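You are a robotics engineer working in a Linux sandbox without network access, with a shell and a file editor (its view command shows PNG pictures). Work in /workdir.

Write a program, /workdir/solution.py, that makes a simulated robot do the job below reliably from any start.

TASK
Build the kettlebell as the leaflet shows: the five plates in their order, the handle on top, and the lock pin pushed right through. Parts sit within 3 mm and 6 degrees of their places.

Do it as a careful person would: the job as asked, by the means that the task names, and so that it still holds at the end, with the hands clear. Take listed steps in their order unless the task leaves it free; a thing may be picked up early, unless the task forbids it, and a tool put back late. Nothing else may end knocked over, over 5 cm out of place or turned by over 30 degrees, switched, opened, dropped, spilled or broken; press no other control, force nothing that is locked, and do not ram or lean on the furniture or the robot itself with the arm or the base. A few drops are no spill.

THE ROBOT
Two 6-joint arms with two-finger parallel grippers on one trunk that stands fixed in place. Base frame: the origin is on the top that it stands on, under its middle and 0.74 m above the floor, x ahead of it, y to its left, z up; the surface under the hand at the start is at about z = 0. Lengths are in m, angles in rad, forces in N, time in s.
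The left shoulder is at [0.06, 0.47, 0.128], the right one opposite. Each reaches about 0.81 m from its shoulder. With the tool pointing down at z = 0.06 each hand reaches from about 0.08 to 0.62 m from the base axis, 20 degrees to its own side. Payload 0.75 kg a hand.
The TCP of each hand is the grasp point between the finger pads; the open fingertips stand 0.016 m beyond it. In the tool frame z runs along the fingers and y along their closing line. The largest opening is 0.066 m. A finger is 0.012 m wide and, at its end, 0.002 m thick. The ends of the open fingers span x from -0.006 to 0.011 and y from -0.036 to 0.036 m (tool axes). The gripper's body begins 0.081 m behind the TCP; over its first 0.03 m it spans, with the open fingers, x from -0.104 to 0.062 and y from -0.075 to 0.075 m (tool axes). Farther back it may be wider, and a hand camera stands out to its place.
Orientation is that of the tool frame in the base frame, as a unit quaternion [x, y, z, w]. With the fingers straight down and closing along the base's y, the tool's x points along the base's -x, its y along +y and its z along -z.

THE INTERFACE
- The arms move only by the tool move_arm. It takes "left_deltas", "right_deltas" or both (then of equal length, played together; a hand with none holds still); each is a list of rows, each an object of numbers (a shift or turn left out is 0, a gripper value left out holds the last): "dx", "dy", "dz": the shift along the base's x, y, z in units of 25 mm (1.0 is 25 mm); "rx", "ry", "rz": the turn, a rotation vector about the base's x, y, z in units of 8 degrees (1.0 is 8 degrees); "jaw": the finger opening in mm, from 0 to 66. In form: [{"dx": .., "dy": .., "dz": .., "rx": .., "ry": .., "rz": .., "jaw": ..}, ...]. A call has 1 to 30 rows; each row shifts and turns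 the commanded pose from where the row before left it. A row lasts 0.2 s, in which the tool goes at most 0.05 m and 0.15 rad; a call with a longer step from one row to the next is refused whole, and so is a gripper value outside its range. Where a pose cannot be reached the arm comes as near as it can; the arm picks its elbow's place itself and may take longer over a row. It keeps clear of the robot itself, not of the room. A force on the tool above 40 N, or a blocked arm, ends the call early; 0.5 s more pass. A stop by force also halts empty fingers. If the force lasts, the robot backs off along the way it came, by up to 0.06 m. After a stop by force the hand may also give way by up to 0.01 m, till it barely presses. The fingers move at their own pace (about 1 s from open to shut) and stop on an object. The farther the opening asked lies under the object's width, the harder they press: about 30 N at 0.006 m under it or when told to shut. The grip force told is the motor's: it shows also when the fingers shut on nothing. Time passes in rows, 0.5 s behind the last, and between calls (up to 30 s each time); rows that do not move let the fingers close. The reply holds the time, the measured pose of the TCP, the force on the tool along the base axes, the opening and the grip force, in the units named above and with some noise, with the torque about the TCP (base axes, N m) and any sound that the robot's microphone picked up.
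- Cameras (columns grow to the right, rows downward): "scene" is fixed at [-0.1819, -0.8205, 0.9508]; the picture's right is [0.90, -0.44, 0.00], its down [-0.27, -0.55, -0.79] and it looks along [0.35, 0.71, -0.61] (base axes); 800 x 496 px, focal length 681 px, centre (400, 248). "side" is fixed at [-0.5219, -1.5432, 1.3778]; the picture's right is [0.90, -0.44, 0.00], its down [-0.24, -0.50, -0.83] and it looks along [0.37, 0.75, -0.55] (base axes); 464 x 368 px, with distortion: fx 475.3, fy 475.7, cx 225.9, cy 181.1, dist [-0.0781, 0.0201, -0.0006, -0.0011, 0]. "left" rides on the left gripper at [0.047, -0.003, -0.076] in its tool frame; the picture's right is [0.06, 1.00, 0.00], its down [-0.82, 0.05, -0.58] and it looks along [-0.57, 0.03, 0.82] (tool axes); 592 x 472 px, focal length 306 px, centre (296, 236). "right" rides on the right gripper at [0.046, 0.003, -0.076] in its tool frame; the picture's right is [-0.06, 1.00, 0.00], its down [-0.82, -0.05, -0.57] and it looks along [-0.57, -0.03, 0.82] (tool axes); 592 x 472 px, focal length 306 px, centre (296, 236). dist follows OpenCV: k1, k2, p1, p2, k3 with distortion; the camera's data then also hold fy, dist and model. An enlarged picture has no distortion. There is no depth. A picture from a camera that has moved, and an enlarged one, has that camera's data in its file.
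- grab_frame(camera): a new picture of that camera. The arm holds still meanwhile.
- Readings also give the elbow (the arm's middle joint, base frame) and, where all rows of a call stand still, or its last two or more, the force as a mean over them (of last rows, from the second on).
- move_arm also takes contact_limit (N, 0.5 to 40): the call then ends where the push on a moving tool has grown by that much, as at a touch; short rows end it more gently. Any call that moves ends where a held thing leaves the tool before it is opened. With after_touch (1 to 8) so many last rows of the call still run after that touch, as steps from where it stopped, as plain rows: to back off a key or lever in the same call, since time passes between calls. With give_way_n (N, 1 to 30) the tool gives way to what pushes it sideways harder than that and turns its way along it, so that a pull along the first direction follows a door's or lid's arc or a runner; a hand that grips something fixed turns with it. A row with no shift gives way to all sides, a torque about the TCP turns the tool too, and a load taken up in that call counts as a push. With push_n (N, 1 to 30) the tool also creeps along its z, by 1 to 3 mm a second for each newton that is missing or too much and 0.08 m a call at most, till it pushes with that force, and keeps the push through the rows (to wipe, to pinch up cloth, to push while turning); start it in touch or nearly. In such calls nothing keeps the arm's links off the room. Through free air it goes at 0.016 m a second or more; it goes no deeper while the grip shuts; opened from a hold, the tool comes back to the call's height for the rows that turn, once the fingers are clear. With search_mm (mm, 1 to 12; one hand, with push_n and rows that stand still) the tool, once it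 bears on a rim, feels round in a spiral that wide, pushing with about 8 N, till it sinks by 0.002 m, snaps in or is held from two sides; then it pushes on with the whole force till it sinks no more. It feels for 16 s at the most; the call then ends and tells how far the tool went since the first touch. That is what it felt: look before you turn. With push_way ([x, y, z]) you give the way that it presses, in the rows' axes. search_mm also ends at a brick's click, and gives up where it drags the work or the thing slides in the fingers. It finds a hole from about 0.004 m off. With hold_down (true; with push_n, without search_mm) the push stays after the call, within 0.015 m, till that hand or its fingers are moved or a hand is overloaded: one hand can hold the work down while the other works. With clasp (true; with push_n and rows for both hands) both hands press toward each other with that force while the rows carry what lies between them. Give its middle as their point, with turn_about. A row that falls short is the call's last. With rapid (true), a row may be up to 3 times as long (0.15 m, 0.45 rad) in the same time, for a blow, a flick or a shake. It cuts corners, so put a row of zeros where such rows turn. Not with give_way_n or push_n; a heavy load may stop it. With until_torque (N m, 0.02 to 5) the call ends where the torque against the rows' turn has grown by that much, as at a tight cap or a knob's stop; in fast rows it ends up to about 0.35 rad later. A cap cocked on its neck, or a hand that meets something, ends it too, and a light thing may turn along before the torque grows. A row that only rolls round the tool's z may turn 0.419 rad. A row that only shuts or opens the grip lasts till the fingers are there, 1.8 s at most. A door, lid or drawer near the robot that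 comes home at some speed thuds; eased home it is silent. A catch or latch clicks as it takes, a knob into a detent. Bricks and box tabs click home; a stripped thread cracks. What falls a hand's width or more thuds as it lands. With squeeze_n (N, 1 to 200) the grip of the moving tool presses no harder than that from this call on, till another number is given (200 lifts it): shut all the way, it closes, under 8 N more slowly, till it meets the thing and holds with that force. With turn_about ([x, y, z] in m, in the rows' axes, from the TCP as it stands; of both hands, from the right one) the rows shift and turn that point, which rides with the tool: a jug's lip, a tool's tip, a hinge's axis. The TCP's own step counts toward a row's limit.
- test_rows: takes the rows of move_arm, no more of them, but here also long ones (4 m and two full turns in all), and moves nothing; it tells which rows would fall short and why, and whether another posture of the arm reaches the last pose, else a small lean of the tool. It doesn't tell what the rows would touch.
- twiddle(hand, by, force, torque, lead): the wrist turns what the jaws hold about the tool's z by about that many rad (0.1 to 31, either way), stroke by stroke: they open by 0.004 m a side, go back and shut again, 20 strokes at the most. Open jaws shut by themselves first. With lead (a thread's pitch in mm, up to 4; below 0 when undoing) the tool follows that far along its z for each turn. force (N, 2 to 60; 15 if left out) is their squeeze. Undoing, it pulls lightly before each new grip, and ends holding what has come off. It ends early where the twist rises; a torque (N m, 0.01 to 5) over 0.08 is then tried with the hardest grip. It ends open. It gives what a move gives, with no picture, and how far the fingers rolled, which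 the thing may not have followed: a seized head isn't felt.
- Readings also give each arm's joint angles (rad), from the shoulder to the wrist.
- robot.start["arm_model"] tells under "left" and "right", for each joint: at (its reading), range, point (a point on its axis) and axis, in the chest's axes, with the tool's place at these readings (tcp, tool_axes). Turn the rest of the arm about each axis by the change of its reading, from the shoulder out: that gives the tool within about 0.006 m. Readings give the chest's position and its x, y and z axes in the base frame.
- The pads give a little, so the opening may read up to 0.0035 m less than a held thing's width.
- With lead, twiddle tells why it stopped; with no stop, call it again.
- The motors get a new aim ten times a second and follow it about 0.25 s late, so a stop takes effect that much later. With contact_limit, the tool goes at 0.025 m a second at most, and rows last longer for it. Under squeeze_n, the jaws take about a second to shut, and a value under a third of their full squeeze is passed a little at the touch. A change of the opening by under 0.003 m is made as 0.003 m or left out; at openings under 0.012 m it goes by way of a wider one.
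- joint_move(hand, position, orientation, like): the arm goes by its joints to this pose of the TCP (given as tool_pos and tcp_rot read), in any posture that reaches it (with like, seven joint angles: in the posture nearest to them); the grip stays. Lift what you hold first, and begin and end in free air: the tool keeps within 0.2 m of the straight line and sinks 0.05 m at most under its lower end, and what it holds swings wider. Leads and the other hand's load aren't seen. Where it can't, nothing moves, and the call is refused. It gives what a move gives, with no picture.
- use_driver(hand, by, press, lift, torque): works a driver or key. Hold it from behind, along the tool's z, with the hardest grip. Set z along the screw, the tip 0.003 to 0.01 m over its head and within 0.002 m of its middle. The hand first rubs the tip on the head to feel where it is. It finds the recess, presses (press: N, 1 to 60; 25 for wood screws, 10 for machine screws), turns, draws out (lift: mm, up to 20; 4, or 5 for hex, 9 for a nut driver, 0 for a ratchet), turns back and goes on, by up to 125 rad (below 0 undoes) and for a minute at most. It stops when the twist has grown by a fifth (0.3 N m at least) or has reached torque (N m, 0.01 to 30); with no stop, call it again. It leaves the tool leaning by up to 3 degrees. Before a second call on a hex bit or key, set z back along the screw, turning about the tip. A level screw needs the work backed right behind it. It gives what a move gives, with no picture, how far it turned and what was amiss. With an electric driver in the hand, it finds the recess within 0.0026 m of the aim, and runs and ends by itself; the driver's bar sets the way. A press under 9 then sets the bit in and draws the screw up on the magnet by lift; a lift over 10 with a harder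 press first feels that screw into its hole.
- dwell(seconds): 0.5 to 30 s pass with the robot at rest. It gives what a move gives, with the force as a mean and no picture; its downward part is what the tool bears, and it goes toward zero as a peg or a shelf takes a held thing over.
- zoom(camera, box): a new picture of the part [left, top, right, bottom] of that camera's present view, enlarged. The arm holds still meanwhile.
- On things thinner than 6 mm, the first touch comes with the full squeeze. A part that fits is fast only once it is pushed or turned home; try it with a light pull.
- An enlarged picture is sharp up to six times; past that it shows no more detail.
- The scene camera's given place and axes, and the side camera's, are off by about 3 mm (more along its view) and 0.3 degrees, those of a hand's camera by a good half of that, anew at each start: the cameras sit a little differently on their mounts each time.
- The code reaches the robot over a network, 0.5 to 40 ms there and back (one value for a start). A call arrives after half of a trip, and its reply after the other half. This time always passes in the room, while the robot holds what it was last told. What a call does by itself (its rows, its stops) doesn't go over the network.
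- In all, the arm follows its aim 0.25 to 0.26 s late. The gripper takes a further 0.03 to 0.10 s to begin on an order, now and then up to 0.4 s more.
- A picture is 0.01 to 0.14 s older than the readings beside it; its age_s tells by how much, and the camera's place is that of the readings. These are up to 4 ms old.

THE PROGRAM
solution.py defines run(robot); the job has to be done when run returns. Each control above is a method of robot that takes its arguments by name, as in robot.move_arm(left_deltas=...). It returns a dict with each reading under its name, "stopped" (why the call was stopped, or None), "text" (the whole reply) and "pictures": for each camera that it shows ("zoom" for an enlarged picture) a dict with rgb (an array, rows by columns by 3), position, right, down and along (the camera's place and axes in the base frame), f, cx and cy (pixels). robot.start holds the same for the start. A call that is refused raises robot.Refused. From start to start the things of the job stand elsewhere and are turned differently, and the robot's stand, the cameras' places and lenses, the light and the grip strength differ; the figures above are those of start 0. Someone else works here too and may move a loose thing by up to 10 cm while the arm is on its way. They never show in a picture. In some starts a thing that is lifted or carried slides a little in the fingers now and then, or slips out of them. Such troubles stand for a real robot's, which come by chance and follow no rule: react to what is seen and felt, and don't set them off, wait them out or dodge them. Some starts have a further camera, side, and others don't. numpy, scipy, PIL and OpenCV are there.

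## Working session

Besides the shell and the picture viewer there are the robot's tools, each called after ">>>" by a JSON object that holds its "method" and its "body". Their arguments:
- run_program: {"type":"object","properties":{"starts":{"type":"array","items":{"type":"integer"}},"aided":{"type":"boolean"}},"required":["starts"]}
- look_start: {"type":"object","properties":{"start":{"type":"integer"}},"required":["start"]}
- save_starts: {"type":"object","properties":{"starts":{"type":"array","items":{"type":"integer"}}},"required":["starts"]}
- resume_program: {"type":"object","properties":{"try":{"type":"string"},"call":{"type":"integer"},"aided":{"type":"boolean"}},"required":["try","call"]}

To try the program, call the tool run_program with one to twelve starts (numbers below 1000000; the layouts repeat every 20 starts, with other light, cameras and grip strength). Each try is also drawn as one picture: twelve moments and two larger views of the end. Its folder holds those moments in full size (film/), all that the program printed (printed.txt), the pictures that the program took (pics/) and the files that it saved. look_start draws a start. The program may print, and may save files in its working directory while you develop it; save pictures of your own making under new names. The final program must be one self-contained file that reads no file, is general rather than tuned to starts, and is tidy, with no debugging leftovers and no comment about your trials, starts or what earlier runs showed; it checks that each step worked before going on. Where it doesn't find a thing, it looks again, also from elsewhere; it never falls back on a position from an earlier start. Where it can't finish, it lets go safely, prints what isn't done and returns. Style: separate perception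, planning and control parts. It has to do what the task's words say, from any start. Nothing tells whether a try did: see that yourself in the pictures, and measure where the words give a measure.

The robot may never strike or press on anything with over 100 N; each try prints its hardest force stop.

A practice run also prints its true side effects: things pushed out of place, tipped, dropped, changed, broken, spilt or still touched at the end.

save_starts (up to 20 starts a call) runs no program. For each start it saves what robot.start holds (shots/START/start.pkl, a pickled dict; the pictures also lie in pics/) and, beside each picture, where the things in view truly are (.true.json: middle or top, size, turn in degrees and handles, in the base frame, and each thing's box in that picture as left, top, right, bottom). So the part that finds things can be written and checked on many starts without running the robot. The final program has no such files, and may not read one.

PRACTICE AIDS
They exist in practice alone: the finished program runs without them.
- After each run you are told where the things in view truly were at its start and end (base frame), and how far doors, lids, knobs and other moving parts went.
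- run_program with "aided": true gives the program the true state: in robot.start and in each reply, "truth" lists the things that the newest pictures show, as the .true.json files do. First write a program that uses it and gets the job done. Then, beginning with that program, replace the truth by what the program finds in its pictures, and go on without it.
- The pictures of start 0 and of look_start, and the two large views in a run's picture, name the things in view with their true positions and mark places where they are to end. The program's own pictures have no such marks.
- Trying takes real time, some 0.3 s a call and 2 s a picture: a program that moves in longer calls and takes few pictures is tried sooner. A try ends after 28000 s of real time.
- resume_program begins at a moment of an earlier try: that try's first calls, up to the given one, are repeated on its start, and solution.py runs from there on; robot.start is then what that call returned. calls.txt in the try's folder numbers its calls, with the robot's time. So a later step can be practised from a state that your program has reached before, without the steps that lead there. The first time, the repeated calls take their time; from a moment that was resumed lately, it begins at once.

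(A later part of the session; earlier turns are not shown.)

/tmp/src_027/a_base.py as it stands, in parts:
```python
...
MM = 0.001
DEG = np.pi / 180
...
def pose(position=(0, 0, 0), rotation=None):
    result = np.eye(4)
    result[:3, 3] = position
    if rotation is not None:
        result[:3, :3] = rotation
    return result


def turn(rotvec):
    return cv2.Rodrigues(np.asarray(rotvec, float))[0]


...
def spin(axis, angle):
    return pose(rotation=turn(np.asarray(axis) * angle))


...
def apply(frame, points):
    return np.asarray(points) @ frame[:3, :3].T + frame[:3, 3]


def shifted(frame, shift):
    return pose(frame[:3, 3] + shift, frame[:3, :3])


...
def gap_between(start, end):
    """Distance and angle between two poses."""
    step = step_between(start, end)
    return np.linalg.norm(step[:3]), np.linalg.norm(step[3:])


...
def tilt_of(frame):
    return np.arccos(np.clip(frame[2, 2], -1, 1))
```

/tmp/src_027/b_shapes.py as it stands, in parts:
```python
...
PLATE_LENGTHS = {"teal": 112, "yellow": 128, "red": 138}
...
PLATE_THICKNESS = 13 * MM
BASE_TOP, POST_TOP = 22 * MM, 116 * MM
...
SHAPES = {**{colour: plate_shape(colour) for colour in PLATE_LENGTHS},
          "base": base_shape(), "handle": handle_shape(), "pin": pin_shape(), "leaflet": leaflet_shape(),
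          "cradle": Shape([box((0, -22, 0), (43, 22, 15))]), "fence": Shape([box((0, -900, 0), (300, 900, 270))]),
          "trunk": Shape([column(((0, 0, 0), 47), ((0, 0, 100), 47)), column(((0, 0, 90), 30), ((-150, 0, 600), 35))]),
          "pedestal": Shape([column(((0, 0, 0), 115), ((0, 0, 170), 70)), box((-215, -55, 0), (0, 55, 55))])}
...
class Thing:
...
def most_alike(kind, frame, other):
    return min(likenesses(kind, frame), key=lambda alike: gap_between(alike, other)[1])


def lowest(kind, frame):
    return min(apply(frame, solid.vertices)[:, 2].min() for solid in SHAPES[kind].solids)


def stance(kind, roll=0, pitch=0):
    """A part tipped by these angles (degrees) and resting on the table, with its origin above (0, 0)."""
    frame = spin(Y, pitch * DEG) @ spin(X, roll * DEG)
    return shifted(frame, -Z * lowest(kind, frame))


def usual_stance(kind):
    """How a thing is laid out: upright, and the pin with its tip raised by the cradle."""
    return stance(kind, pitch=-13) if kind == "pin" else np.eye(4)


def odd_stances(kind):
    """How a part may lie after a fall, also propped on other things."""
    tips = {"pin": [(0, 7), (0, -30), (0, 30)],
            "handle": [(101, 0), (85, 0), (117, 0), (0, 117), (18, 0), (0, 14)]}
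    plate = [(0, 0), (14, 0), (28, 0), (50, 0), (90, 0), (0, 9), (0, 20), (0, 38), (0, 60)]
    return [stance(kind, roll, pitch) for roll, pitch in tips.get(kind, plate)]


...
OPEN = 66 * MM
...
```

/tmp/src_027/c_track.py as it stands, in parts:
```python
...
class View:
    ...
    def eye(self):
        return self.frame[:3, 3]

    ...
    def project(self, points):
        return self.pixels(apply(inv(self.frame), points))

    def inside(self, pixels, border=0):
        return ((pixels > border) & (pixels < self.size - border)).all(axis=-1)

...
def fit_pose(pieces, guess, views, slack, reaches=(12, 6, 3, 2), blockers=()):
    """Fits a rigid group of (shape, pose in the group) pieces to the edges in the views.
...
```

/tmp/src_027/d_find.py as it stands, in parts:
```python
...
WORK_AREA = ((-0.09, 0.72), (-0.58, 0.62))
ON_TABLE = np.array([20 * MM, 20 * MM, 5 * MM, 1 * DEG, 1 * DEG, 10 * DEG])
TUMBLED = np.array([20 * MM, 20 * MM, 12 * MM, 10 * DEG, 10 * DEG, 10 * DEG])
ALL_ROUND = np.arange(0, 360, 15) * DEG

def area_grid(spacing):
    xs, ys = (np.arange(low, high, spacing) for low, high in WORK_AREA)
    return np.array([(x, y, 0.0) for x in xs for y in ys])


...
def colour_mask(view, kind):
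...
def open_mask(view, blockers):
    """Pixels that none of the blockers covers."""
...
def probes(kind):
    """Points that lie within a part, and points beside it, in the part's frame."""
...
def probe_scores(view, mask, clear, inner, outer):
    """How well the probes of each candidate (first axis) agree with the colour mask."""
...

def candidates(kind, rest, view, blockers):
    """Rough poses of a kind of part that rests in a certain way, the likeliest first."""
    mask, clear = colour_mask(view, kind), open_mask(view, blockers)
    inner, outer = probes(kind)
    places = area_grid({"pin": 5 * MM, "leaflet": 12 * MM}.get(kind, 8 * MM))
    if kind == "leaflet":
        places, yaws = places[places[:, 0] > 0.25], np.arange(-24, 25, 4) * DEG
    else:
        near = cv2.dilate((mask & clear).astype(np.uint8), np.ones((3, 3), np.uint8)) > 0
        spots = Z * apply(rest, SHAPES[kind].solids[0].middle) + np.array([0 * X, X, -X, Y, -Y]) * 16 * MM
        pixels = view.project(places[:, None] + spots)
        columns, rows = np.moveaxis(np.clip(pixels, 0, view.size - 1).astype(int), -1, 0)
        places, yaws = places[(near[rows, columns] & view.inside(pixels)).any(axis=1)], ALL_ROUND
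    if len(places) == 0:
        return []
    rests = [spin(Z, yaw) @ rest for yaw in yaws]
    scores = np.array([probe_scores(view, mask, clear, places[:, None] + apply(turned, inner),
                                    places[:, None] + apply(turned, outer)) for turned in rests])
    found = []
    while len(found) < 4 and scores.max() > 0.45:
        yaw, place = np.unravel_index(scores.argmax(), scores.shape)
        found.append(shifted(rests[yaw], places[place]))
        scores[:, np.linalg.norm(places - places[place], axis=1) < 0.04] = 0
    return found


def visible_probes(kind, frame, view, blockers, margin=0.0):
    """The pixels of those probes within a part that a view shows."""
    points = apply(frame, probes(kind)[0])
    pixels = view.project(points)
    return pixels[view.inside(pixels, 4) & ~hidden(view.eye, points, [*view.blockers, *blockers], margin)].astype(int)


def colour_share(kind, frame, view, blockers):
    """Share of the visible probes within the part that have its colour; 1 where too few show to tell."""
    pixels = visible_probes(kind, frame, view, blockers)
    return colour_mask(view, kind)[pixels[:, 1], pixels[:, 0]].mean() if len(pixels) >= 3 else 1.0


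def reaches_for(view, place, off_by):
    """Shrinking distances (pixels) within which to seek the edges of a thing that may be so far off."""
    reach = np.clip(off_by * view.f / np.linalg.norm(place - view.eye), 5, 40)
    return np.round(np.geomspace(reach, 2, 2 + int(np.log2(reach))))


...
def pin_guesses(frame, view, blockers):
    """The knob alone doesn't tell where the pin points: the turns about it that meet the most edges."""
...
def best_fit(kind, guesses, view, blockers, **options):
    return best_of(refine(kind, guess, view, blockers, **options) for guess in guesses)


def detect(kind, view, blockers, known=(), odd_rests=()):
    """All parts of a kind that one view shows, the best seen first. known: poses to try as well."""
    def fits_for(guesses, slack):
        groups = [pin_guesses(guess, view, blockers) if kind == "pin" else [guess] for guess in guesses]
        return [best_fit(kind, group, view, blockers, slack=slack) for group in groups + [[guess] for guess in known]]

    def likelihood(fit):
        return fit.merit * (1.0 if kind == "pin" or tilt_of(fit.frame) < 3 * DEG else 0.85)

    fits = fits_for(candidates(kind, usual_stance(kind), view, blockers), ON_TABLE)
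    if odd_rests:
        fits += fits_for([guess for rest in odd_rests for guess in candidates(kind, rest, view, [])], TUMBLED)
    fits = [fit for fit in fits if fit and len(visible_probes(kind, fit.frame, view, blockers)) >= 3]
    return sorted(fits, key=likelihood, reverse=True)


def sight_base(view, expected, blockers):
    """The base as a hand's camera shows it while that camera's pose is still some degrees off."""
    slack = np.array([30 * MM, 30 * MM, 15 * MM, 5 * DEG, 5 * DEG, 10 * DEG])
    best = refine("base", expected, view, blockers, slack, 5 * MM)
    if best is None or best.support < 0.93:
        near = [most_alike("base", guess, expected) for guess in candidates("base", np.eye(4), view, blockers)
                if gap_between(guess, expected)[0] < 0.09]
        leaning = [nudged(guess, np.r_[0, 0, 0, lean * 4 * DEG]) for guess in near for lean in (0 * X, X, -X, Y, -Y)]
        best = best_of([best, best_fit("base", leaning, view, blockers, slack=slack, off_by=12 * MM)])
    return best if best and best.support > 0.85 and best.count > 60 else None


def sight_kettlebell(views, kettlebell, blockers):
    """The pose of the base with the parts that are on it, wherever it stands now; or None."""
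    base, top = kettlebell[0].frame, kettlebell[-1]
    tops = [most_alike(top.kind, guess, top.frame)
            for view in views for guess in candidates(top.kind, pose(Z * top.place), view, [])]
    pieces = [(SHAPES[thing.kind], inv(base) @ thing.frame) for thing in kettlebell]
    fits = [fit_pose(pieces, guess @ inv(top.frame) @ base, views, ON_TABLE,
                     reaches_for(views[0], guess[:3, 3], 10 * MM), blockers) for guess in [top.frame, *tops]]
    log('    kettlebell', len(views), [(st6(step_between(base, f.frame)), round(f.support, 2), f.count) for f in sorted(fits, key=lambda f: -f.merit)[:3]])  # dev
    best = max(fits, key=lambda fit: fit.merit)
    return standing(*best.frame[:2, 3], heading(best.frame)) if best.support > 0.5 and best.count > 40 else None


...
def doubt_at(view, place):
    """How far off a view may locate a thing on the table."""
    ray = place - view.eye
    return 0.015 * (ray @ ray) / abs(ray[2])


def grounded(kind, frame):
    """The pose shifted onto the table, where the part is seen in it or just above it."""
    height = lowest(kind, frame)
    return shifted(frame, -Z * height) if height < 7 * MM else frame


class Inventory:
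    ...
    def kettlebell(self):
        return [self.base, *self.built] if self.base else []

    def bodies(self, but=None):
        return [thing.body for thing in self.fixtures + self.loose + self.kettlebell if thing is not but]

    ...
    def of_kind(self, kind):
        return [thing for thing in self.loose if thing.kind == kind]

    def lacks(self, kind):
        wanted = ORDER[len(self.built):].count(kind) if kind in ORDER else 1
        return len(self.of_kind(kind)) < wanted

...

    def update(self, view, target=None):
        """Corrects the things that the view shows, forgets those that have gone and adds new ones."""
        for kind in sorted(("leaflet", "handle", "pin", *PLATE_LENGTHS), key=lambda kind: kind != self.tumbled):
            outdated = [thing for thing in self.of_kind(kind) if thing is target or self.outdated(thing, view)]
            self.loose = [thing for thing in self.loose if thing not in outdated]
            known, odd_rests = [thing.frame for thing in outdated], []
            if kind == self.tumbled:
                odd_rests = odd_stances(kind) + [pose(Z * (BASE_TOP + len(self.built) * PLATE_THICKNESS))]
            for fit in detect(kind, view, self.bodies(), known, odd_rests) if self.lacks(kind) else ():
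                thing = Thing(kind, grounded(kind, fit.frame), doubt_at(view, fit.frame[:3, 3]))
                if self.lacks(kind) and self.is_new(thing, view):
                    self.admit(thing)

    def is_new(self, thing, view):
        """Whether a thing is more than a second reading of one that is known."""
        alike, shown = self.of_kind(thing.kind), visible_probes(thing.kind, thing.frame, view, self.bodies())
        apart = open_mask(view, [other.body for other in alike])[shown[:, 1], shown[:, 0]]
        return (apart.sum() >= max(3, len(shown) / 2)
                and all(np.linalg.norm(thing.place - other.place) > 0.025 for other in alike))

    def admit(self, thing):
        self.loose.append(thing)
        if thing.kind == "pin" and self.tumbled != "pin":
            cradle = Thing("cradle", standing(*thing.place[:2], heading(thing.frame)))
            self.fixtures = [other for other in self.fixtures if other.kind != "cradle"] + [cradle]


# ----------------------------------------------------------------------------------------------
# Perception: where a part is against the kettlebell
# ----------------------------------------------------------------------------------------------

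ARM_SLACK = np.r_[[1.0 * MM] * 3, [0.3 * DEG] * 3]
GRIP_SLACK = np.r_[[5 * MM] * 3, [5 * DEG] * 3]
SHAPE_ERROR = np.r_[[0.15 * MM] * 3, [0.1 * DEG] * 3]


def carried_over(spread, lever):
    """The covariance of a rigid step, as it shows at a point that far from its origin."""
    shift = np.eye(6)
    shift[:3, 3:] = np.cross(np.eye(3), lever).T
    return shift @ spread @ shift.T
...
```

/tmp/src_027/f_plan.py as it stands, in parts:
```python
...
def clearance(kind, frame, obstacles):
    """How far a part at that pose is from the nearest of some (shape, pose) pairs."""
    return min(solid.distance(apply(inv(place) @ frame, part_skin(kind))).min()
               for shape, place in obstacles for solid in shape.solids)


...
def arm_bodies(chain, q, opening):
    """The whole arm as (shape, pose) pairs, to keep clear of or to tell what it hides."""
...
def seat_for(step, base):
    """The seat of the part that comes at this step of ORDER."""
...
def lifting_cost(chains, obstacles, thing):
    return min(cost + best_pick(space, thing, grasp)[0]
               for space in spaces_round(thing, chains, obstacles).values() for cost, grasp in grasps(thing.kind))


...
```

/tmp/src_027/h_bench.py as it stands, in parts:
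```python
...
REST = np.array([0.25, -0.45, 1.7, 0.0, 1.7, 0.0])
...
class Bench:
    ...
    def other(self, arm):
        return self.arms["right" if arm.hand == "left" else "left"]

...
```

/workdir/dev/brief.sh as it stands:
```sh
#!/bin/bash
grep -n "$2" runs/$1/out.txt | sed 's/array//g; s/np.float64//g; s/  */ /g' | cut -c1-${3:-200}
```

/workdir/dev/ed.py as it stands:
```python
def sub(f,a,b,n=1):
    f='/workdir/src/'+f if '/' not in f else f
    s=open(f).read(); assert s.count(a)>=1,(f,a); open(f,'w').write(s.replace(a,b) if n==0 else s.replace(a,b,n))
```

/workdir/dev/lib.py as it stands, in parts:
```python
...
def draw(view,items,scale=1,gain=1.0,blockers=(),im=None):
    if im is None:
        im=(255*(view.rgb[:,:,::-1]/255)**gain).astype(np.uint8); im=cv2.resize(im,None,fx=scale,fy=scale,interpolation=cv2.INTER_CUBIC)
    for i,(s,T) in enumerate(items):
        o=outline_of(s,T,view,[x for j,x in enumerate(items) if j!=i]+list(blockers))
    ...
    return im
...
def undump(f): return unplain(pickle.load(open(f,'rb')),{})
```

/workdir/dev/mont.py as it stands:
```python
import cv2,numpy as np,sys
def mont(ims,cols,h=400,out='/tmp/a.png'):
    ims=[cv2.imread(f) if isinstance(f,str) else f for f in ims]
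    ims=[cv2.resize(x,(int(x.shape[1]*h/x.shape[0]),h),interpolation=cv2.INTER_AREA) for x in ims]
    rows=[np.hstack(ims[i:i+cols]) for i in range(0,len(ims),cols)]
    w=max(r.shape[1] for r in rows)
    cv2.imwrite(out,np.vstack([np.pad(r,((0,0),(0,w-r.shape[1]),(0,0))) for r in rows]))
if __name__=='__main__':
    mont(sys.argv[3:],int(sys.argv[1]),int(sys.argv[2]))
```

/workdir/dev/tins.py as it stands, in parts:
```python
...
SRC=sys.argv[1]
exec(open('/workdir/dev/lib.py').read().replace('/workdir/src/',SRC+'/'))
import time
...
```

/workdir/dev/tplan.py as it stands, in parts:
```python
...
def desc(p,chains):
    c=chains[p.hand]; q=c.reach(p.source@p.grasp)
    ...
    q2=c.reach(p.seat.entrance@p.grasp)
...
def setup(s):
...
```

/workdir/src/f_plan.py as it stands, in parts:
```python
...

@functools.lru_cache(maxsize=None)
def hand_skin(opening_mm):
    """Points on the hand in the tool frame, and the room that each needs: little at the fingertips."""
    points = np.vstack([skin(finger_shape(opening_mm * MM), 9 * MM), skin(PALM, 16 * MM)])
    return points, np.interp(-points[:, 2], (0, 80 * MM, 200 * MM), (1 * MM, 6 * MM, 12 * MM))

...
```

```bash
cd /workdir; dev/brief.sh 027_start114 "" 220 | sed -n '419,437p;505,521p;590,604p' | grep -v "dump\|TEXT\|anchor"; dev/brief.sh 027_start114 "plan " 220
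```

```text
419:STEP 3 yellow
420: plan right 0.94 source [ 476.9 -114.5 1. -1.3 -0.5 164.8] grasp [ 2.8 0. 20.2 -0. -164. -0. ] seat [170. 0. 0. 0. 0. -45.] pull None
422: hover (([ 2.4, 0.5, -1. , -0.1, 0.9, -0. ]), 1.0, 135)
423: down 45 [-0.5 -0.5 -5.4 -0.5 0.5 -0. ] [-6.3 -6.3 -0.6]
424: down 28 [ 0.7 -0.6 -1.1 -0.2 0.3 -0.1] [0.1 0.4 2.6]
426: hover (([ 0.4, -0.2, 0.1, -0. , 0.2, -0.1]), 1.0, 161)
427: down 14 [ 0.2 0.2 1.1 0.3 -0.2 0.1] [0.7 1.7 2.6]
428: down 5 [-0.5 1.7 0.6 0.2 -0.3 0.2] [-5. -4.2 1.4]
429: down 0 [ 1.3 0. 0.3 0.1 -0.1 -0.3] [-5.4 -6.6 0. ]
431: hover (([ 0. , -0.1, 0.1, 0. , -0.1, 0. ]), 1.0, 196)
432: grip 0.0557 [-7.9 -7.7 0.8]
433: STOP right 725.8 stopped in row 5 (right hand): the held thing left the tool; the commanded pose is now the measured one [-0.4 0.8 0.8] 0.0
434: at [ 46.9 37.6 65.9 -18.6 68.3 -113.2] to [ 46.9 38. 66. -18.5 68. -113.1] n 5 [([-0.1, 2.6, 3.7, -0.4, -7. , 1.9]), ([-0.1, -1.3, 1.8, 0.2, -3.7, 1.1]), ([ 0.1, -2.4, 0.3, 0.5, -1.2, 0.3])]
435:SETBACK: the yellow part slipped out of the right hand.
436: kettlebell 1 [(([-0.1, -0. , -0.4, 0.3, -0.2, -0. ]), 0.61, 69), (([-0.1, 0.1, -0.2, 0.3, -0.3, 0.1]), 0.61, 69), (([-10. , 34.1, -1. , -0.1, -0.5, -90.2]), 0.37, 33)]
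437: kettlebell 2 [(([-0.3, -0.6, 0.8, -0.6, -0.1, -0.4]), 0.82, 291), (([-0.3, -0.6, 0.9, -0.6, -0.1, -0.4]), 0.82, 290), (([-0.3, -0.6, 0.9, -0.6, -0.1, -0.4]), 0.82, 290)]
505: hover (([ 2.1, 0. , -0.5, -0.9, 1.1, -0.2]), 1.0, 144)
506: down 45 [-1.5 0.6 -0.2 0.2 -0.1 0.1] [-7.5 -6.2 -0.1]
507: down 28 [ 0.6 -0.5 0.1 0.1 -0.1 -0. ] [1. 1.2 3. ]
509: hover (([ 0.2, 0. , -0.3, 1.1, -0.2, 0.1]), 1.0, 161)
510: down 14 [-0.4 -0.5 -2. -0.1 0.2 -0.1] [0.9 1.7 2.4]
511: down 5 [ 0.5 -1.2 1. -0.1 -0.3 -0. ] [0.5 1.9 1.9]
512: down 0 [ 0. 0.4 0.3 0.2 0. -0.1] [-4.9 -4.6 1.3]
514: hover (([-0.2, 0. , 0. , -0.1, -0.1, -0.1]), 1.0, 195)
515: grip 0.0557 [-3.8 -2.9 5.8]
517: sight yellow 1.00 162 [ 0.4 1.1 -0. -0. -0.2 0.4] sd [1. 1. 1. 0.6 0.4 0.3]
518: gauge [ 0.4 1.1 -0. -0. -0.2 0.4]
519: STOP right 819.7 stopped in row 6 (right hand): the held thing left the tool; the commanded pose is now the measured one [1.6 1.6 1.1] 0.0
520: at [ 47.3 34. 66.9 -18.6 70.6 -112.9] to [ 72.2 25.7 87.6 12.5 60.3 110.4] n 73 [([-0.4, 2.2, -2.3, 1.6, -0.9, -2.2]), ([-0.4, 1.7, -2.3, 1.6, -0.4, -2.2]), ([-0.4, 0.2, -2.3, 1.6, 1. , -2.2]), ([-0.4, -2.2, -2.3, 1
521:SETBACK: the yellow part slipped out of the right hand.
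591: hover (([ 2.2, -0.6, -0.2, -0.4, 1.1, -0. ]), 1.0, 142)
592: down 45 [-1. -0.4 -0.4 0.1 -0.1 0. ] [-6.5 -6.4 -0.1]
593: down 28 [ 1.1 -1.2 -0.2 0.2 -0.2 0.3] [1.2 0.8 2.1]
595: hover (([ 0.1, -0. , 0.1, 0.7, -0.5, -0.1]), 1.0, 162)
596: down 14 [-1.2 -1.5 -2.8 -0.9 0.3 0. ] [0.6 0.2 1.6]
597: down 5 [ 0. -0.9 1.1 -0.1 -0. -0. ] [0.1 1.6 3.2]
598: down 0 [ 0.3 0.6 -1.5 0.4 -0.1 0.2] [1.7 1.6 2.5]
600: hover (([-0.2, -0.1, -0.1, -0. , -0. , 0.1]), 1.0, 197)
601: grip 0.0557 [-2.5 -1.4 5.2]
602: STOP right 910.6 stopped in row 5 (right hand): the held thing left the tool; the commanded pose is now the measured one [0. 0. 0.6] 0.0
603: at [ 47.7 36.4 68.2 -19. 67.3 -111. ] to [ 47.6 36.9 68.3 -19. 66.6 -111. ] n 5 [([-0.7, 4.4, 0.9, 1. , -5. , -0.4]), ([-0.5, 0.4, -0.5, 1.3, -2.2, -1. ]), ([-0.4, -0.8, -2. , 1.7, 0.4, -1.7])]
604:SETBACK: the yellow part slipped out of the right hand.
3: plan left 0.4 source [215. 187.8 0.3 -0.5 0.1 -57.8] grasp [ -1.4 0. 19.7 0. 172. 0. ] seat [345.9 132. 22. -0. -0. -90.2] pull None
108: plan left 0.4 source [129.2 231.3 0.5 0.5 0.3 -55.5] grasp [ -1.4 0. 19.7 0. 172. 0. ] seat [345.9 132. 22. -0. -0. -90.2] pull None
225: plan left 0.4 source [128.6 232.7 0.4 0.5 0.2 -53.4] grasp [ -1.4 0. 19.7 0. 172. 0. ] seat [345.9 132. 22. -0. -0. -90.2] pull None
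307: plan left 0.35 source [266.6 408.3 0.8 0.3 0.6 -19.9] grasp [ 0. 0. 19. 0. 180. 0.] seat [345.9 132. 35. -0. -0. -90.2] pull None
362: plan left 0.36 source [467.8 166.5 0.5 -0.6 0.5 -58.4] grasp [ -1.4 0. 19.7 0. 172. 0. ] seat [345.9 132. 48. -0. -0. -90.2] pull None
420: plan right 0.94 source [ 476.9 -114.5 1. -1.3 -0.5 164.8] grasp [ 2.8 0. 20.2 -0. -164. -0. ] seat [170. 0. 0. 0. 0. -45.] pull None
503: plan right 0.95 source [ 475.9 -113. 0.9 -1.1 -0.2 164.3] grasp [ 2.8 0. 20.2 -0. -164. -0. ] seat [170. 0. 0. 0. 0. -45.] pull None
589: plan right 0.93 source [ 471.7 -113. 0.5 -0.7 0.1 163.5] grasp [ 2.8 0. 20.2 -0. -164. -0. ] seat [170. 0. 0. 0. 0. -45.] pull None
672: plan right 0.88 source [ 468.7 -115. 0.7 -0.9 -0.3 165. ] grasp [ 2.8 0. 20.2 -0. -164. -0. ] seat [170. 0. 0. 0. 0. -45.] pull None
707: plan left 0.36 source [173.1 -0.2 0.4 0.1 -0.3 -45.2] grasp [ 0. 0. 19. 0. 180. 0.] seat [345.9 132. 61. -0. -0. -90.2] pull None
762: plan right 0.73 source [308.2 -98.4 0.2 0.1 -0.2 0.7] grasp [ 0. 0. 19. 0. 180. 0.] seat [200. 0. 0. 0. 0. 0.] pull None
795: plan left 0.35 source [199.9 -0. 0.9 1.1 -0.6 0.5] grasp [ 0. 0. 19. 0. 180. 0.] seat [345.9 132. 74. -0. -0. -90.2] pull None
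848: plan left 0.47 source [ 420.8 9.7 0.1 -0.1 0.3 -172.8] grasp [ 1.3 -1.7 109.5 3.8 -162.7 -28.7] seat [345.9 132. 87. -0. -0. -90.2] pull None
900: plan right 0.49 source [ 313.1 -200.6 16.7 -0.3 -13.2 -2.4] grasp [ -20.5 0. 7.8 -173.9 0. -46.6] seat [317.9 132.1 101. 30. -0.1 -0.2] pull None
```

```bash
cd /workdir; dev/brief.sh 026_start16 "dump [ui]\|recover\|inspect \|sweep" 150 | sed -n '/^41[0-9]/,$p' | grep -B1 "handle" | head -60; cat > /tmp/v.py <<'EOF'
exec(open('/workdir/dev/lib.py').read())
fs=sys.argv[2:]; out=[]
for i,f in enumerate(fs):
    d=undump(f); v=d[0] if isinstance(d[0],View) else next(x for x in d if isinstance(x,View))
    im=draw(v,[],1,0.7); cv2.putText(im,os.path.basename(f),(5,20),0,0.7,(0,255,0),2); cv2.imwrite(f'/tmp/v{i}.png',im); out.append(f'/tmp/v{i}.png')
os.system(f'python3 /workdir/dev/mont.py {sys.argv[1]} 330 '+' '.join(out))
EOF
```

```text
430: dump update_103
431: sweep [('handle', ([285.9, 72.5, 32.1, 86. , 16.5, 29.3]))]
432: dump inspect_104
433: inspect handle [285.9 72.5 32.1 86. 16.5 29.3] []
--
442: dump update_109
443: sweep [('handle', ([ 155.5, -520. , 60.1, 38.9, -119.5, -82.7]))]
--
480: dump inspect_122
481: inspect handle [ 155.5 -520. 60.1 38.9 -119.5 -82.7] []
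--
486: dump update_125
487: sweep [('handle', ([298.5, 89.9, 13.3, -4.6, 17.2, 90.6]))]
--
527: dump inspect_139
528: inspect handle [298.5 89.9 13.3 -4.6 17.2 90.6] []
--
531: dump update_141
532: sweep [('handle', ([304.7, 48.4, 67.1, 120. , 17.8, 9.3]))]
--
569: dump inspect_154
570: inspect handle [304.7 48.4 67.1 120. 17.8 9.3] []
--
573: dump update_156
574: sweep [('handle', ([303.8, 45.7, 68.2, 120.8, 18.3, 10.6]))]
--
611: dump inspect_169
612: inspect handle [303.8 45.7 68.2 120.8 18.3 10.6] []
--
677: dump inspect_196
678: inspect handle [365.4 -12.2 38.2 103.5 12.3 9.4] []
--
681: dump update_198
682: sweep [('handle', ([304.3, 43.7, 68.4, 121.1, 18.2, 10.4]))]
--
719: dump inspect_211
720: inspect handle [304.3 43.7 68.4 121.1 18.2 10.4] []
--
723: dump update_213
724: sweep [('handle', ([304.1, 45.3, 67.1, 120.3, 17.8, 9.9]))]
--
761: dump inspect_226
762: inspect handle [304.1 45.3 67.1 120.3 17.8 9.9] []
--
773: dump update_232
774: sweep [('handle', ([ 52. , 471.8, 28.6, 63.9, 66.5, 70.8]))]
775: dump inspect_233
776: inspect handle [ 52. 471.8 28.6 63.9 66.5 70.8] []
--
829: dump inspect_254
830: inspect handle [368.8 -11.9 37.4 102.8 10.2 6.3] []
--
895: dump inspect_281
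896: inspect handle [364.9 -9.3 37.8 103.1 11.1 7.6] []
--
899: dump update_283
900: sweep [('handle', ([302.5, 47. , 67. , 120.2, 17.9, 10.4]))]
--
937: dump inspect_296
938: inspect handle [302.5 47. 67. 120.2 17.9 10.4] []
```

```bash
cd /workdir; ls runs/026_start16/[ui]*_09[0-9].pkl runs/026_start16/[ui]*_10[0-9].pkl | tr '\n' ' '; python3 /tmp/v.py 3 $(ls runs/026_start16/[ui]*_09[5-9].pkl runs/026_start16/[ui]*_10[0-4].pkl runs/026_start16/inspect_196.pkl  runs/026_start16/inspect_154.pkl| head -12)
```

```text
runs/026_start16/inspect_104.pkl runs/026_start16/update_095.pkl runs/026_start16/update_096.pkl runs/026_start16/update_097.pkl runs/026_start16/update_098.pkl runs/026_start16/update_099.pkl runs/026_start16/update_100.pkl runs/026_start16/update_101.pkl runs/026_start16/update_102.pkl runs/026_start16/update_103.pkl runs/026_start16/update_105.pkl runs/026_start16/update_106.pkl runs/026_start16/update_107.pkl runs/026_start16/update_108.pkl runs/026_start16/update_109.pkl 
```

View /tmp/a.png

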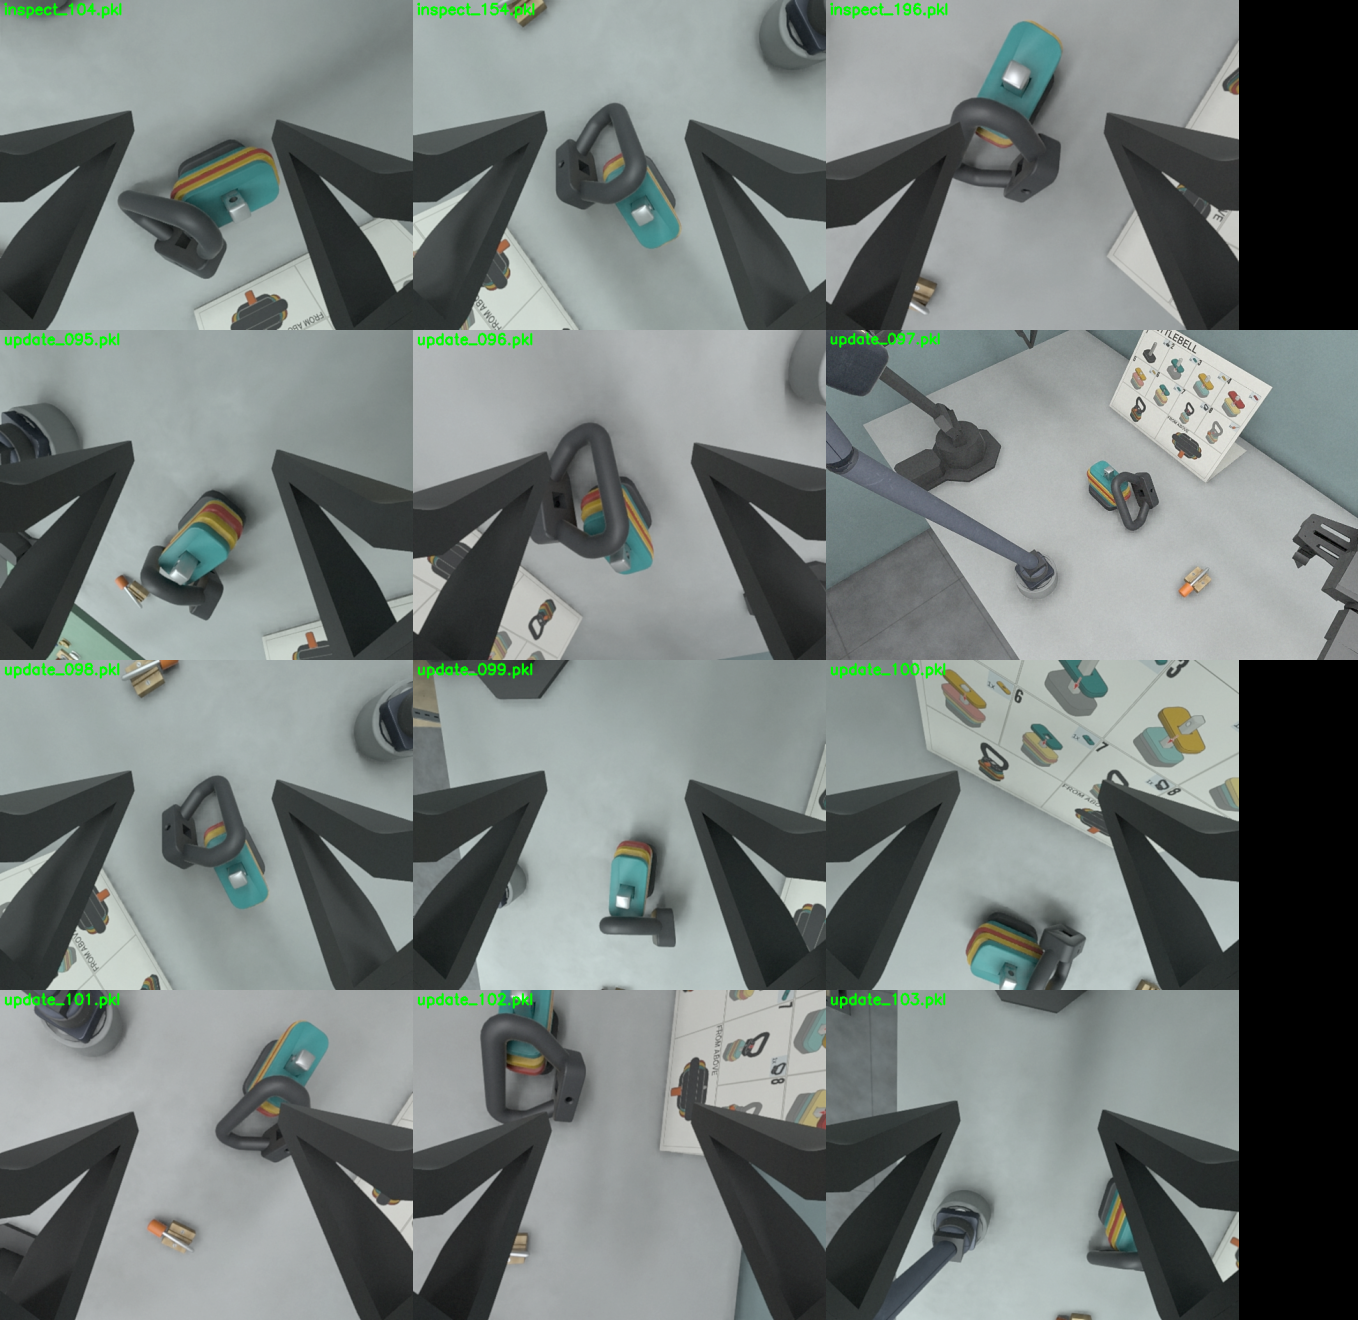

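```bash
cd /workdir; python3 - <<'EOF'
exec(open('/workdir/dev/ed.py').read())
sub('b_shapes.py','''    """How a part may lie after a fall, also propped on other things."""
    tips = {"pin": [(0, 7), (0, -30), (0, 30)],
            "handle": [(101, 0), (85, 0), (117, 0), (0, 117), (18, 0), (0, 14)]}
    plate = [(0, 0), (14, 0), (28, 0), (50, 0), (90, 0), (0, 9), (0, 20), (0, 38), (0, 60)]
    return [stance(kind, roll, pitch) for roll, pitch in tips.get(kind, plate)]
''','''    """How a part may lie after a fall: propped on other things, it may be tipped any way."""
    most_roll = {"pin": 0, "handle": 180}.get(kind, 90)
    return [stance(kind, roll, pitch) for pitch in (0, 12, -12, 28, -28, 46, -46, 64, -64, 82, -82)
            for roll in np.linspace(0, most_roll, 1 + round(most_roll * np.cos(pitch * DEG) / 17))]
''')
sub('d_find.py','''def candidates(kind, rest, view, blockers):
    """Rough poses of a kind of part that rests in a certain way, the likeliest first."""
    mask, clear = colour_mask(view, kind), open_mask(view, blockers)
    inner, outer = probes(kind)
    places = area_grid({"pin": 5 * MM, "leaflet": 12 * MM}.get(kind, 8 * MM))
    if kind == "leaflet":
        places, yaws = places[places[:, 0] > 0.25], np.arange(-24, 25, 4) * DEG
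    else:
        near = cv2.dilate((mask & clear).astype(np.uint8), np.ones((3, 3), np.uint8)) > 0
        spots = Z * apply(rest, SHAPES[kind].solids[0].middle) + np.array([0 * X, X, -X, Y, -Y]) * 16 * MM
        pixels = view.project(places[:, None] + spots)
        columns, rows = np.moveaxis(np.clip(pixels, 0, view.size - 1).astype(int), -1, 0)
        places, yaws = places[(near[rows, columns] & view.inside(pixels)).any(axis=1)], ALL_ROUND
    if len(places) == 0:
        return []
    rests = [spin(Z, yaw) @ rest for yaw in yaws]
    scores = np.array([probe_scores(view, mask, clear, places[:, None] + apply(turned, inner),
                                    places[:, None] + apply(turned, outer)) for turned in rests])
    found = []
    while len(found) < 4 and scores.max() > 0.45:
        yaw, place = np.unravel_index(scores.argmax(), scores.shape)
        found.append(shifted(rests[yaw], places[place]))
        scores[:, np.linalg.norm(places - places[place], axis=1) < 0.04] = 0
    return found
''','''def matches(kind, rest, view, mask, clear):
    """(score, pose) for the few places where a part that rests in a certain way agrees best with a colour mask."""
    inner, outer = probes(kind)
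    places = area_grid({"pin": 5 * MM, "leaflet": 12 * MM}.get(kind, 8 * MM))
    if kind == "leaflet":
        places, yaws = places[places[:, 0] > 0.25], np.arange(-24, 25, 4) * DEG
    else:
        spots = Z * apply(rest, SHAPES[kind].solids[0].middle) + np.array([0 * X, X, -X, Y, -Y]) * 16 * MM
        pixels = view.project(places[:, None] + spots)
        columns, rows = np.moveaxis(np.clip(pixels, 0, view.size - 1).astype(int), -1, 0)
        places, yaws = places[(mask[rows, columns] & clear[rows, columns] & view.inside(pixels)).any(axis=1)], ALL_ROUND
    if len(places) == 0:
        return []
    rests = [spin(Z, yaw) @ rest for yaw in yaws]
    scores = np.array([probe_scores(view, mask, clear, places[:, None] + apply(turned, inner),
                                    places[:, None] + apply(turned, outer)) for turned in rests])
    found = []
    while len(found) < 4 and scores.max() > 0.45:
        yaw, place = np.unravel_index(scores.argmax(), scores.shape)
        found.append((scores.max(), shifted(rests[yaw], places[place])))
        scores[:, np.linalg.norm(places - places[place], axis=1) < 0.04] = 0
    return found


def candidates(kind, rests, view, blockers):
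    """Rough poses of a kind of part that rests in one of some ways, the likeliest first."""
    mask, clear = colour_mask(view, kind), open_mask(view, blockers)
    found = [match for rest in rests for match in matches(kind, rest, view, mask, clear)]
    return [frame for _, frame in sorted(found, key=lambda match: -match[0])]
''')
sub('d_find.py','''def area_grid(spacing):
    xs, ys = (np.arange(low, high, spacing) for low, high in WORK_AREA)
    return np.array([(x, y, 0.0) for x in xs for y in ys])
''','''@functools.lru_cache(maxsize=None)
def area_grid(spacing):
    xs, ys = (np.arange(low, high, spacing) for low, high in WORK_AREA)
    return np.array([(x, y, 0.0) for x in xs for y in ys])
''')
s=open('/workdir/src/d_find.py').read()
a=s.index('def detect('); b=s.index('def sight_base(')
s=s[:a]+'''def fits_from(kind, guesses, view, blockers, slack):
    """The fits that a view bears out, one for each guess at most."""
    fits = [best_fit(kind, pin_guesses(guess, view, blockers) if kind == "pin" else [guess], view, blockers, slack=slack)
            for guess in guesses]
    return [fit for fit in fits if fit and len(visible_probes(kind, fit.frame, view, blockers)) >= 3]


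def likelihood(kind, fit):
    """A fit's merit; a part that lies level is likelier than one that is tipped."""
    return fit.merit * (1.0 if kind == "pin" or tilt_of(fit.frame) < 3 * DEG else 0.85)


'''+s[b:]
a=s.index('    def update(self, view'); b=s.index('    def admit(')
s=s[:a]+'''    def update(self, view, target=None):
        """Corrects the things that the view shows, forgets those that have gone and adds new ones."""
        for kind in sorted(("leaflet", "handle", "pin", *PLATE_LENGTHS), key=lambda kind: kind != self.tumbled):
            outdated = [thing for thing in self.of_kind(kind) if thing is target or self.outdated(thing, view)]
            self.loose = [thing for thing in self.loose if thing not in outdated]
            for fit in self.detect(kind, view, [thing.frame for thing in outdated]) if self.lacks(kind) else ():
                thing = Thing(kind, grounded(kind, fit.frame), doubt_at(view, fit.frame[:3, 3]))
                if self.lacks(kind) and self.is_new(thing, view):
                    self.admit(thing)

    def detect(self, kind, view, known):
        """Fits of a kind of part to one view, the likeliest first. known: poses to try as well."""
        blockers = self.bodies()
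        fits = fits_from(kind, candidates(kind, [usual_stance(kind)], view, blockers) + known, view, blockers, ON_TABLE)
        if kind == self.tumbled:
            on_stack = pose(Z * (BASE_TOP + len(self.built) * PLATE_THICKNESS))
            guesses = candidates(kind, odd_stances(kind) + [on_stack], view, self.lookalikes(kind))
            guesses = itertools.islice((guess for guess in guesses if self.has_room(kind, guess, 20 * MM)), 16)
            fits += fits_from(kind, [*guesses, *known], view, blockers, TUMBLED)
            fits = [fit for fit in fits if self.has_room(kind, fit.frame, 5 * MM + doubt_at(view, fit.frame[:3, 3]))]
        return sorted(fits, key=lambda fit: -likelihood(kind, fit))

    def lookalikes(self, kind):
        """The bodies of the known things that have the colour of a kind of part."""
        kinds = ("handle", "base", "trunk", "pedestal") if kind == "handle" else (kind,)
        return [thing.body for thing in self.fixtures + self.loose + self.kettlebell if thing.kind in kinds]

    def has_room(self, kind, frame, leeway):
        """Whether a part can be at that pose without being in the table, the robot or the kettlebell."""
        solid = [thing.body for thing in self.fixtures + self.kettlebell]
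        return min(lowest(kind, frame), clearance(kind, frame, solid)) > -leeway

    def is_new(self, thing, view):
        """Whether a thing is more than a second reading of one that is known."""
        alike, shown = self.of_kind(thing.kind), visible_probes(thing.kind, thing.frame, view, self.bodies())
        apart = open_mask(view, [other.body for other in alike])[shown[:, 1], shown[:, 0]]
        return (apart.sum() >= max(3, len(shown) / 2)
                and all(np.linalg.norm(thing.place - other.place) > 0.025 for other in alike))

'''+s[b:]
s=s.replace('candidates("base", np.eye(4), view','candidates("base", [np.eye(4)], view').replace('candidates(top.kind, pose(Z * top.place), view','candidates(top.kind, [pose(Z * top.place)], view')
open('/workdir/src/d_find.py','w').write(s)
sub('h_bench.py','candidates("base", np.eye(4), view','candidates("base", [np.eye(4)], view')
EOF
grep -n "candidates(" src/*.py; export OMP_NUM_THREADS=1; python3 dev/tins.py src 'runs/026_start16/[iu]*_09[5-9].pkl' > /tmp/o1 & python3 dev/tins.py src 'runs/026_start16/[iu]*_10[0-9].pkl' > /tmp/o2; wait; cat /tmp/o1 /tmp/o2 | sed 's/array//g; s/  */ /g'
```

```text
src/d_find.py:118:def candidates(kind, rests, view, blockers):
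src/d_find.py:185:        near = [most_alike("base", guess, expected) for guess in candidates("base", [np.eye(4)], view, blockers)
src/d_find.py:196:            for view in views for guess in candidates(top.kind, [pose(Z * top.place)], view, [])]
src/d_find.py:282:        fits = fits_from(kind, candidates(kind, [usual_stance(kind)], view, blockers) + known, view, blockers, ON_TABLE)
src/d_find.py:285:            guesses = candidates(kind, odd_stances(kind) + [on_stack], view, self.lookalikes(kind))
src/h_bench.py:110:            guesses = candidates("base", [np.eye(4)], view, self.stock.bodies())
026_start16/update_095.pkl handle handle [] 13.1s
026_start16/update_096.pkl handle handle [] 8.6s
026_start16/update_097.pkl handle handle [([ 369., 9., 49., 92., -30., -109.])] 13.6s
026_start16/update_098.pkl handle handle [([ 367., 6., 49., 92., -30., -108.])] 8.0s
026_start16/update_099.pkl handle handle [] 8.2s
026_start16/inspect_104.pkl handle handle [] 11.6s
026_start16/update_100.pkl handle handle [] 12.7s
026_start16/update_101.pkl handle handle [([ 369., 8., 49., 92., -31., -108.])] 7.2s
026_start16/update_102.pkl handle handle [] 9.4s
026_start16/update_103.pkl handle handle [] 5.5s
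026_start16/update_105.pkl handle handle [] 4.7s
026_start16/update_106.pkl handle handle [] 3.6s
026_start16/update_107.pkl handle handle [] 7.3s
026_start16/update_108.pkl handle handle [] 4.0s
026_start16/update_109.pkl handle handle [] 3.3s
```

```bash
cd /workdir; cat > /tmp/d.py <<'EOF'
exec(open('/workdir/dev/lib.py').read())
T=pose(np.array([368,8,49])*MM,turn(np.array([92,-30,-108.5])*DEG))
for n in ('update_095','update_096','update_099','inspect_104','update_102','inspect_154','inspect_196'):
    d=undump(f'/workdir/runs/026_start16/{n}.pkl'); view,stock=d[:2]; stock.loose=[t for t in stock.loose if t.kind!='handle']
    bl=stock.bodies()
    f=fit_pose([(SHAPES['handle'],np.eye(4))],T,[view],TUMBLED,reaches_for(view,T[:3,3],.01),bl)
    g=candidates('handle',odd_stances('handle'),view,stock.lookalikes('handle'))
    D=[np.array(gap_between(most_alike('handle',x,T)@pose(Z*.06),T@pose(Z*.06)))*(1000,57.3) for x in g]
    near=[(i,D[i].round(0),stock.has_room('handle',g[i],.02)) for i in range(len(g)) if D[i][0]<30 and D[i][1]<30][:4]
    print(n,'%.2f %d'%(f.support,f.count),'share %.2f'%colour_share('handle',f.frame,view,bl),len(g),near)
    cv2.imwrite(f'/tmp/m_{n}.png',np.hstack([draw(view,[(SHAPES['handle'],T)],blockers=bl),cv2.cvtColor((colour_mask(view,'handle')*155+100*open_mask(view,stock.lookalikes('handle'))).astype(np.uint8),cv2.COLOR_GRAY2BGR)]))
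EOF
OMP_NUM_THREADS=1 python3 /tmp/d.py; python3 dev/mont.py 2 280 /tmp/m_update_096.png /tmp/m_update_102.png /tmp/m_inspect_104.png /tmp/m_inspect_196.png
```

```text
update_095 0.97 67 share 1.00 343 [(259, array([6., 6.]), np.True_), (267, array([27., 26.]), np.True_)]
update_096 0.89 119 share 1.00 342 [(6, array([12.,  6.]), np.True_), (24, array([10., 23.]), np.True_), (26, array([15., 24.]), np.True_), (28, array([15., 18.]), np.True_)]
update_099 0.97 72 share 1.00 342 []
inspect_104 1.00 85 share 1.00 342 [(95, array([29., 24.]), np.True_), (223, array([ 3., 10.]), np.True_), (224, array([11., 27.]), np.True_)]
update_102 0.85 123 share 1.00 344 [(17, array([10., 23.]), np.True_), (30, array([16., 16.]), np.True_), (31, array([ 9., 20.]), np.True_), (49, array([ 6., 10.]), np.True_)]
inspect_154 0.98 149 share 1.00 343 [(7, array([11., 23.]), np.True_), (50, array([ 7., 10.]), np.True_), (66, array([11., 16.]), np.True_), (76, array([15., 21.]), np.True_)]
inspect_196 0.97 139 share 1.00 341 [(81, array([15., 20.]), np.True_), (176, array([13., 17.]), np.True_), (189, array([ 3., 20.]), np.True_), (215, array([17., 28.]), np.True_)]
```

View /tmp/a.png

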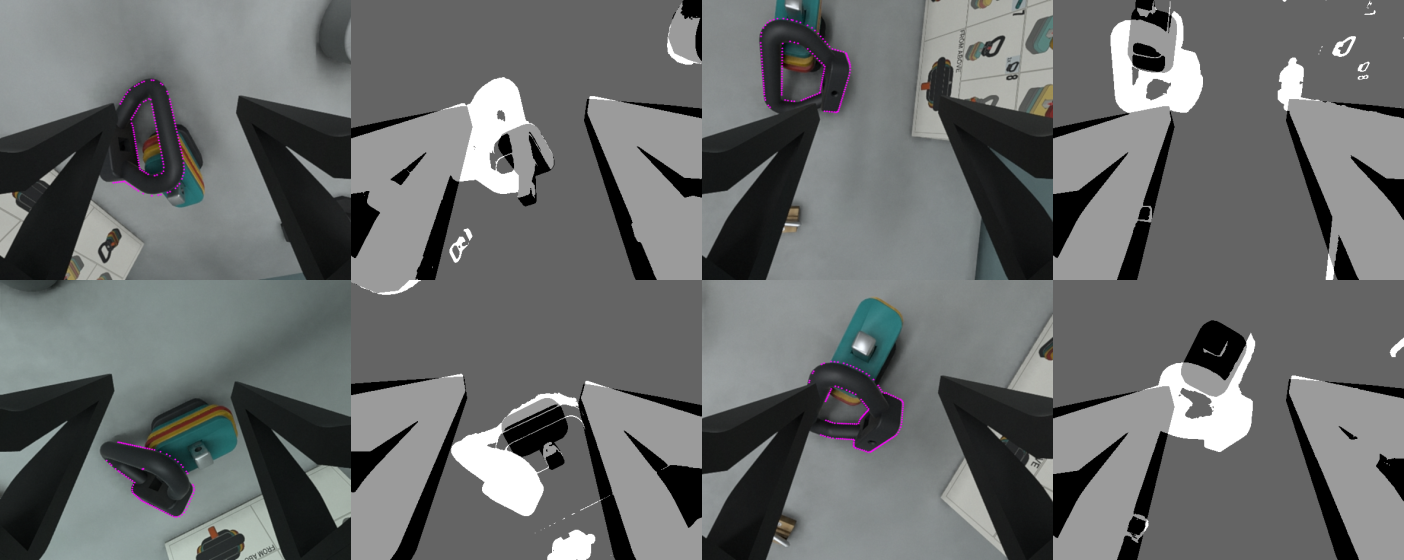

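```bash
cd /workdir; python3 - <<'EOF'
exec(open('/workdir/dev/ed.py').read())
sub('d_find.py','20 * MM)), 16)','20 * MM)), 30)')
EOF
cat > /tmp/d2.py <<'EOF'
import sys
sys.argv=sys.argv[:1]
exec(open('/workdir/dev/tplan.py').read().split("if __name__")[0])
def case(s,f,kind,T):
    W,chains,base,fix=setup(s)
    d=undump(f); stock=d[1]; stock.loose=[t for t in stock.loose if t.kind!=kind]
    t=Thing(kind,T); seat=seat_for(len(stock.built),stock.base.frame)
    obs={h:stock.bodies()+arm_bodies(chains['left' if h=='right' else 'right'],REST,OPEN) for h in chains}
    print(kind,'clearance',clearance(kind,T,stock.bodies()),'lift',lifting_cost(chains,obs,t))
    for planner in (plan_transfer,plan_relay,plan_drag):
        t0=time.time(); p=planner(chains,obs,t,seat); print(' ',planner.__name__,p and desc(p,chains),'%.0fs'%(time.time()-t0))
    return chains,obs,t,stock
case(16,'runs/026_start16/update_098.pkl','handle',pose(np.array([368,8,49])*MM,turn(np.array([92,-30,-108.5])*DEG)))
f=sorted(glob.glob('runs/026_start13/inspect_*.pkl'))[-1]
chains,obs,t,stock=case(13,f,'pin',pose(np.array([111.9,-367.3,11.4])*MM,turn(np.array([1.1,7.4,-39.8])*DEG)))
print('no pedestal',lifting_cost(chains,{h:[stock.base.body] for h in chains},t))
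v=undump(f)[0]; cv2.imwrite('/tmp/a.png',draw(v,[],2,0.6))
EOF
OMP_NUM_THREADS=1 python3 /tmp/d2.py
```

```text
handle clearance 0.0019753767528032304 lift 0.7808948456657782
  plan_transfer l 0.97 t42 e58/70 3s
  plan_relay RELAY[0.41 0.03] r 1.26 t42 e104/78 20s
  plan_drag None 0s
pin clearance -0.005208624718100283 lift inf
  plan_transfer None 2s
  plan_relay None 2s
  plan_drag None 0s
no pedestal 0.2191993385398798
```

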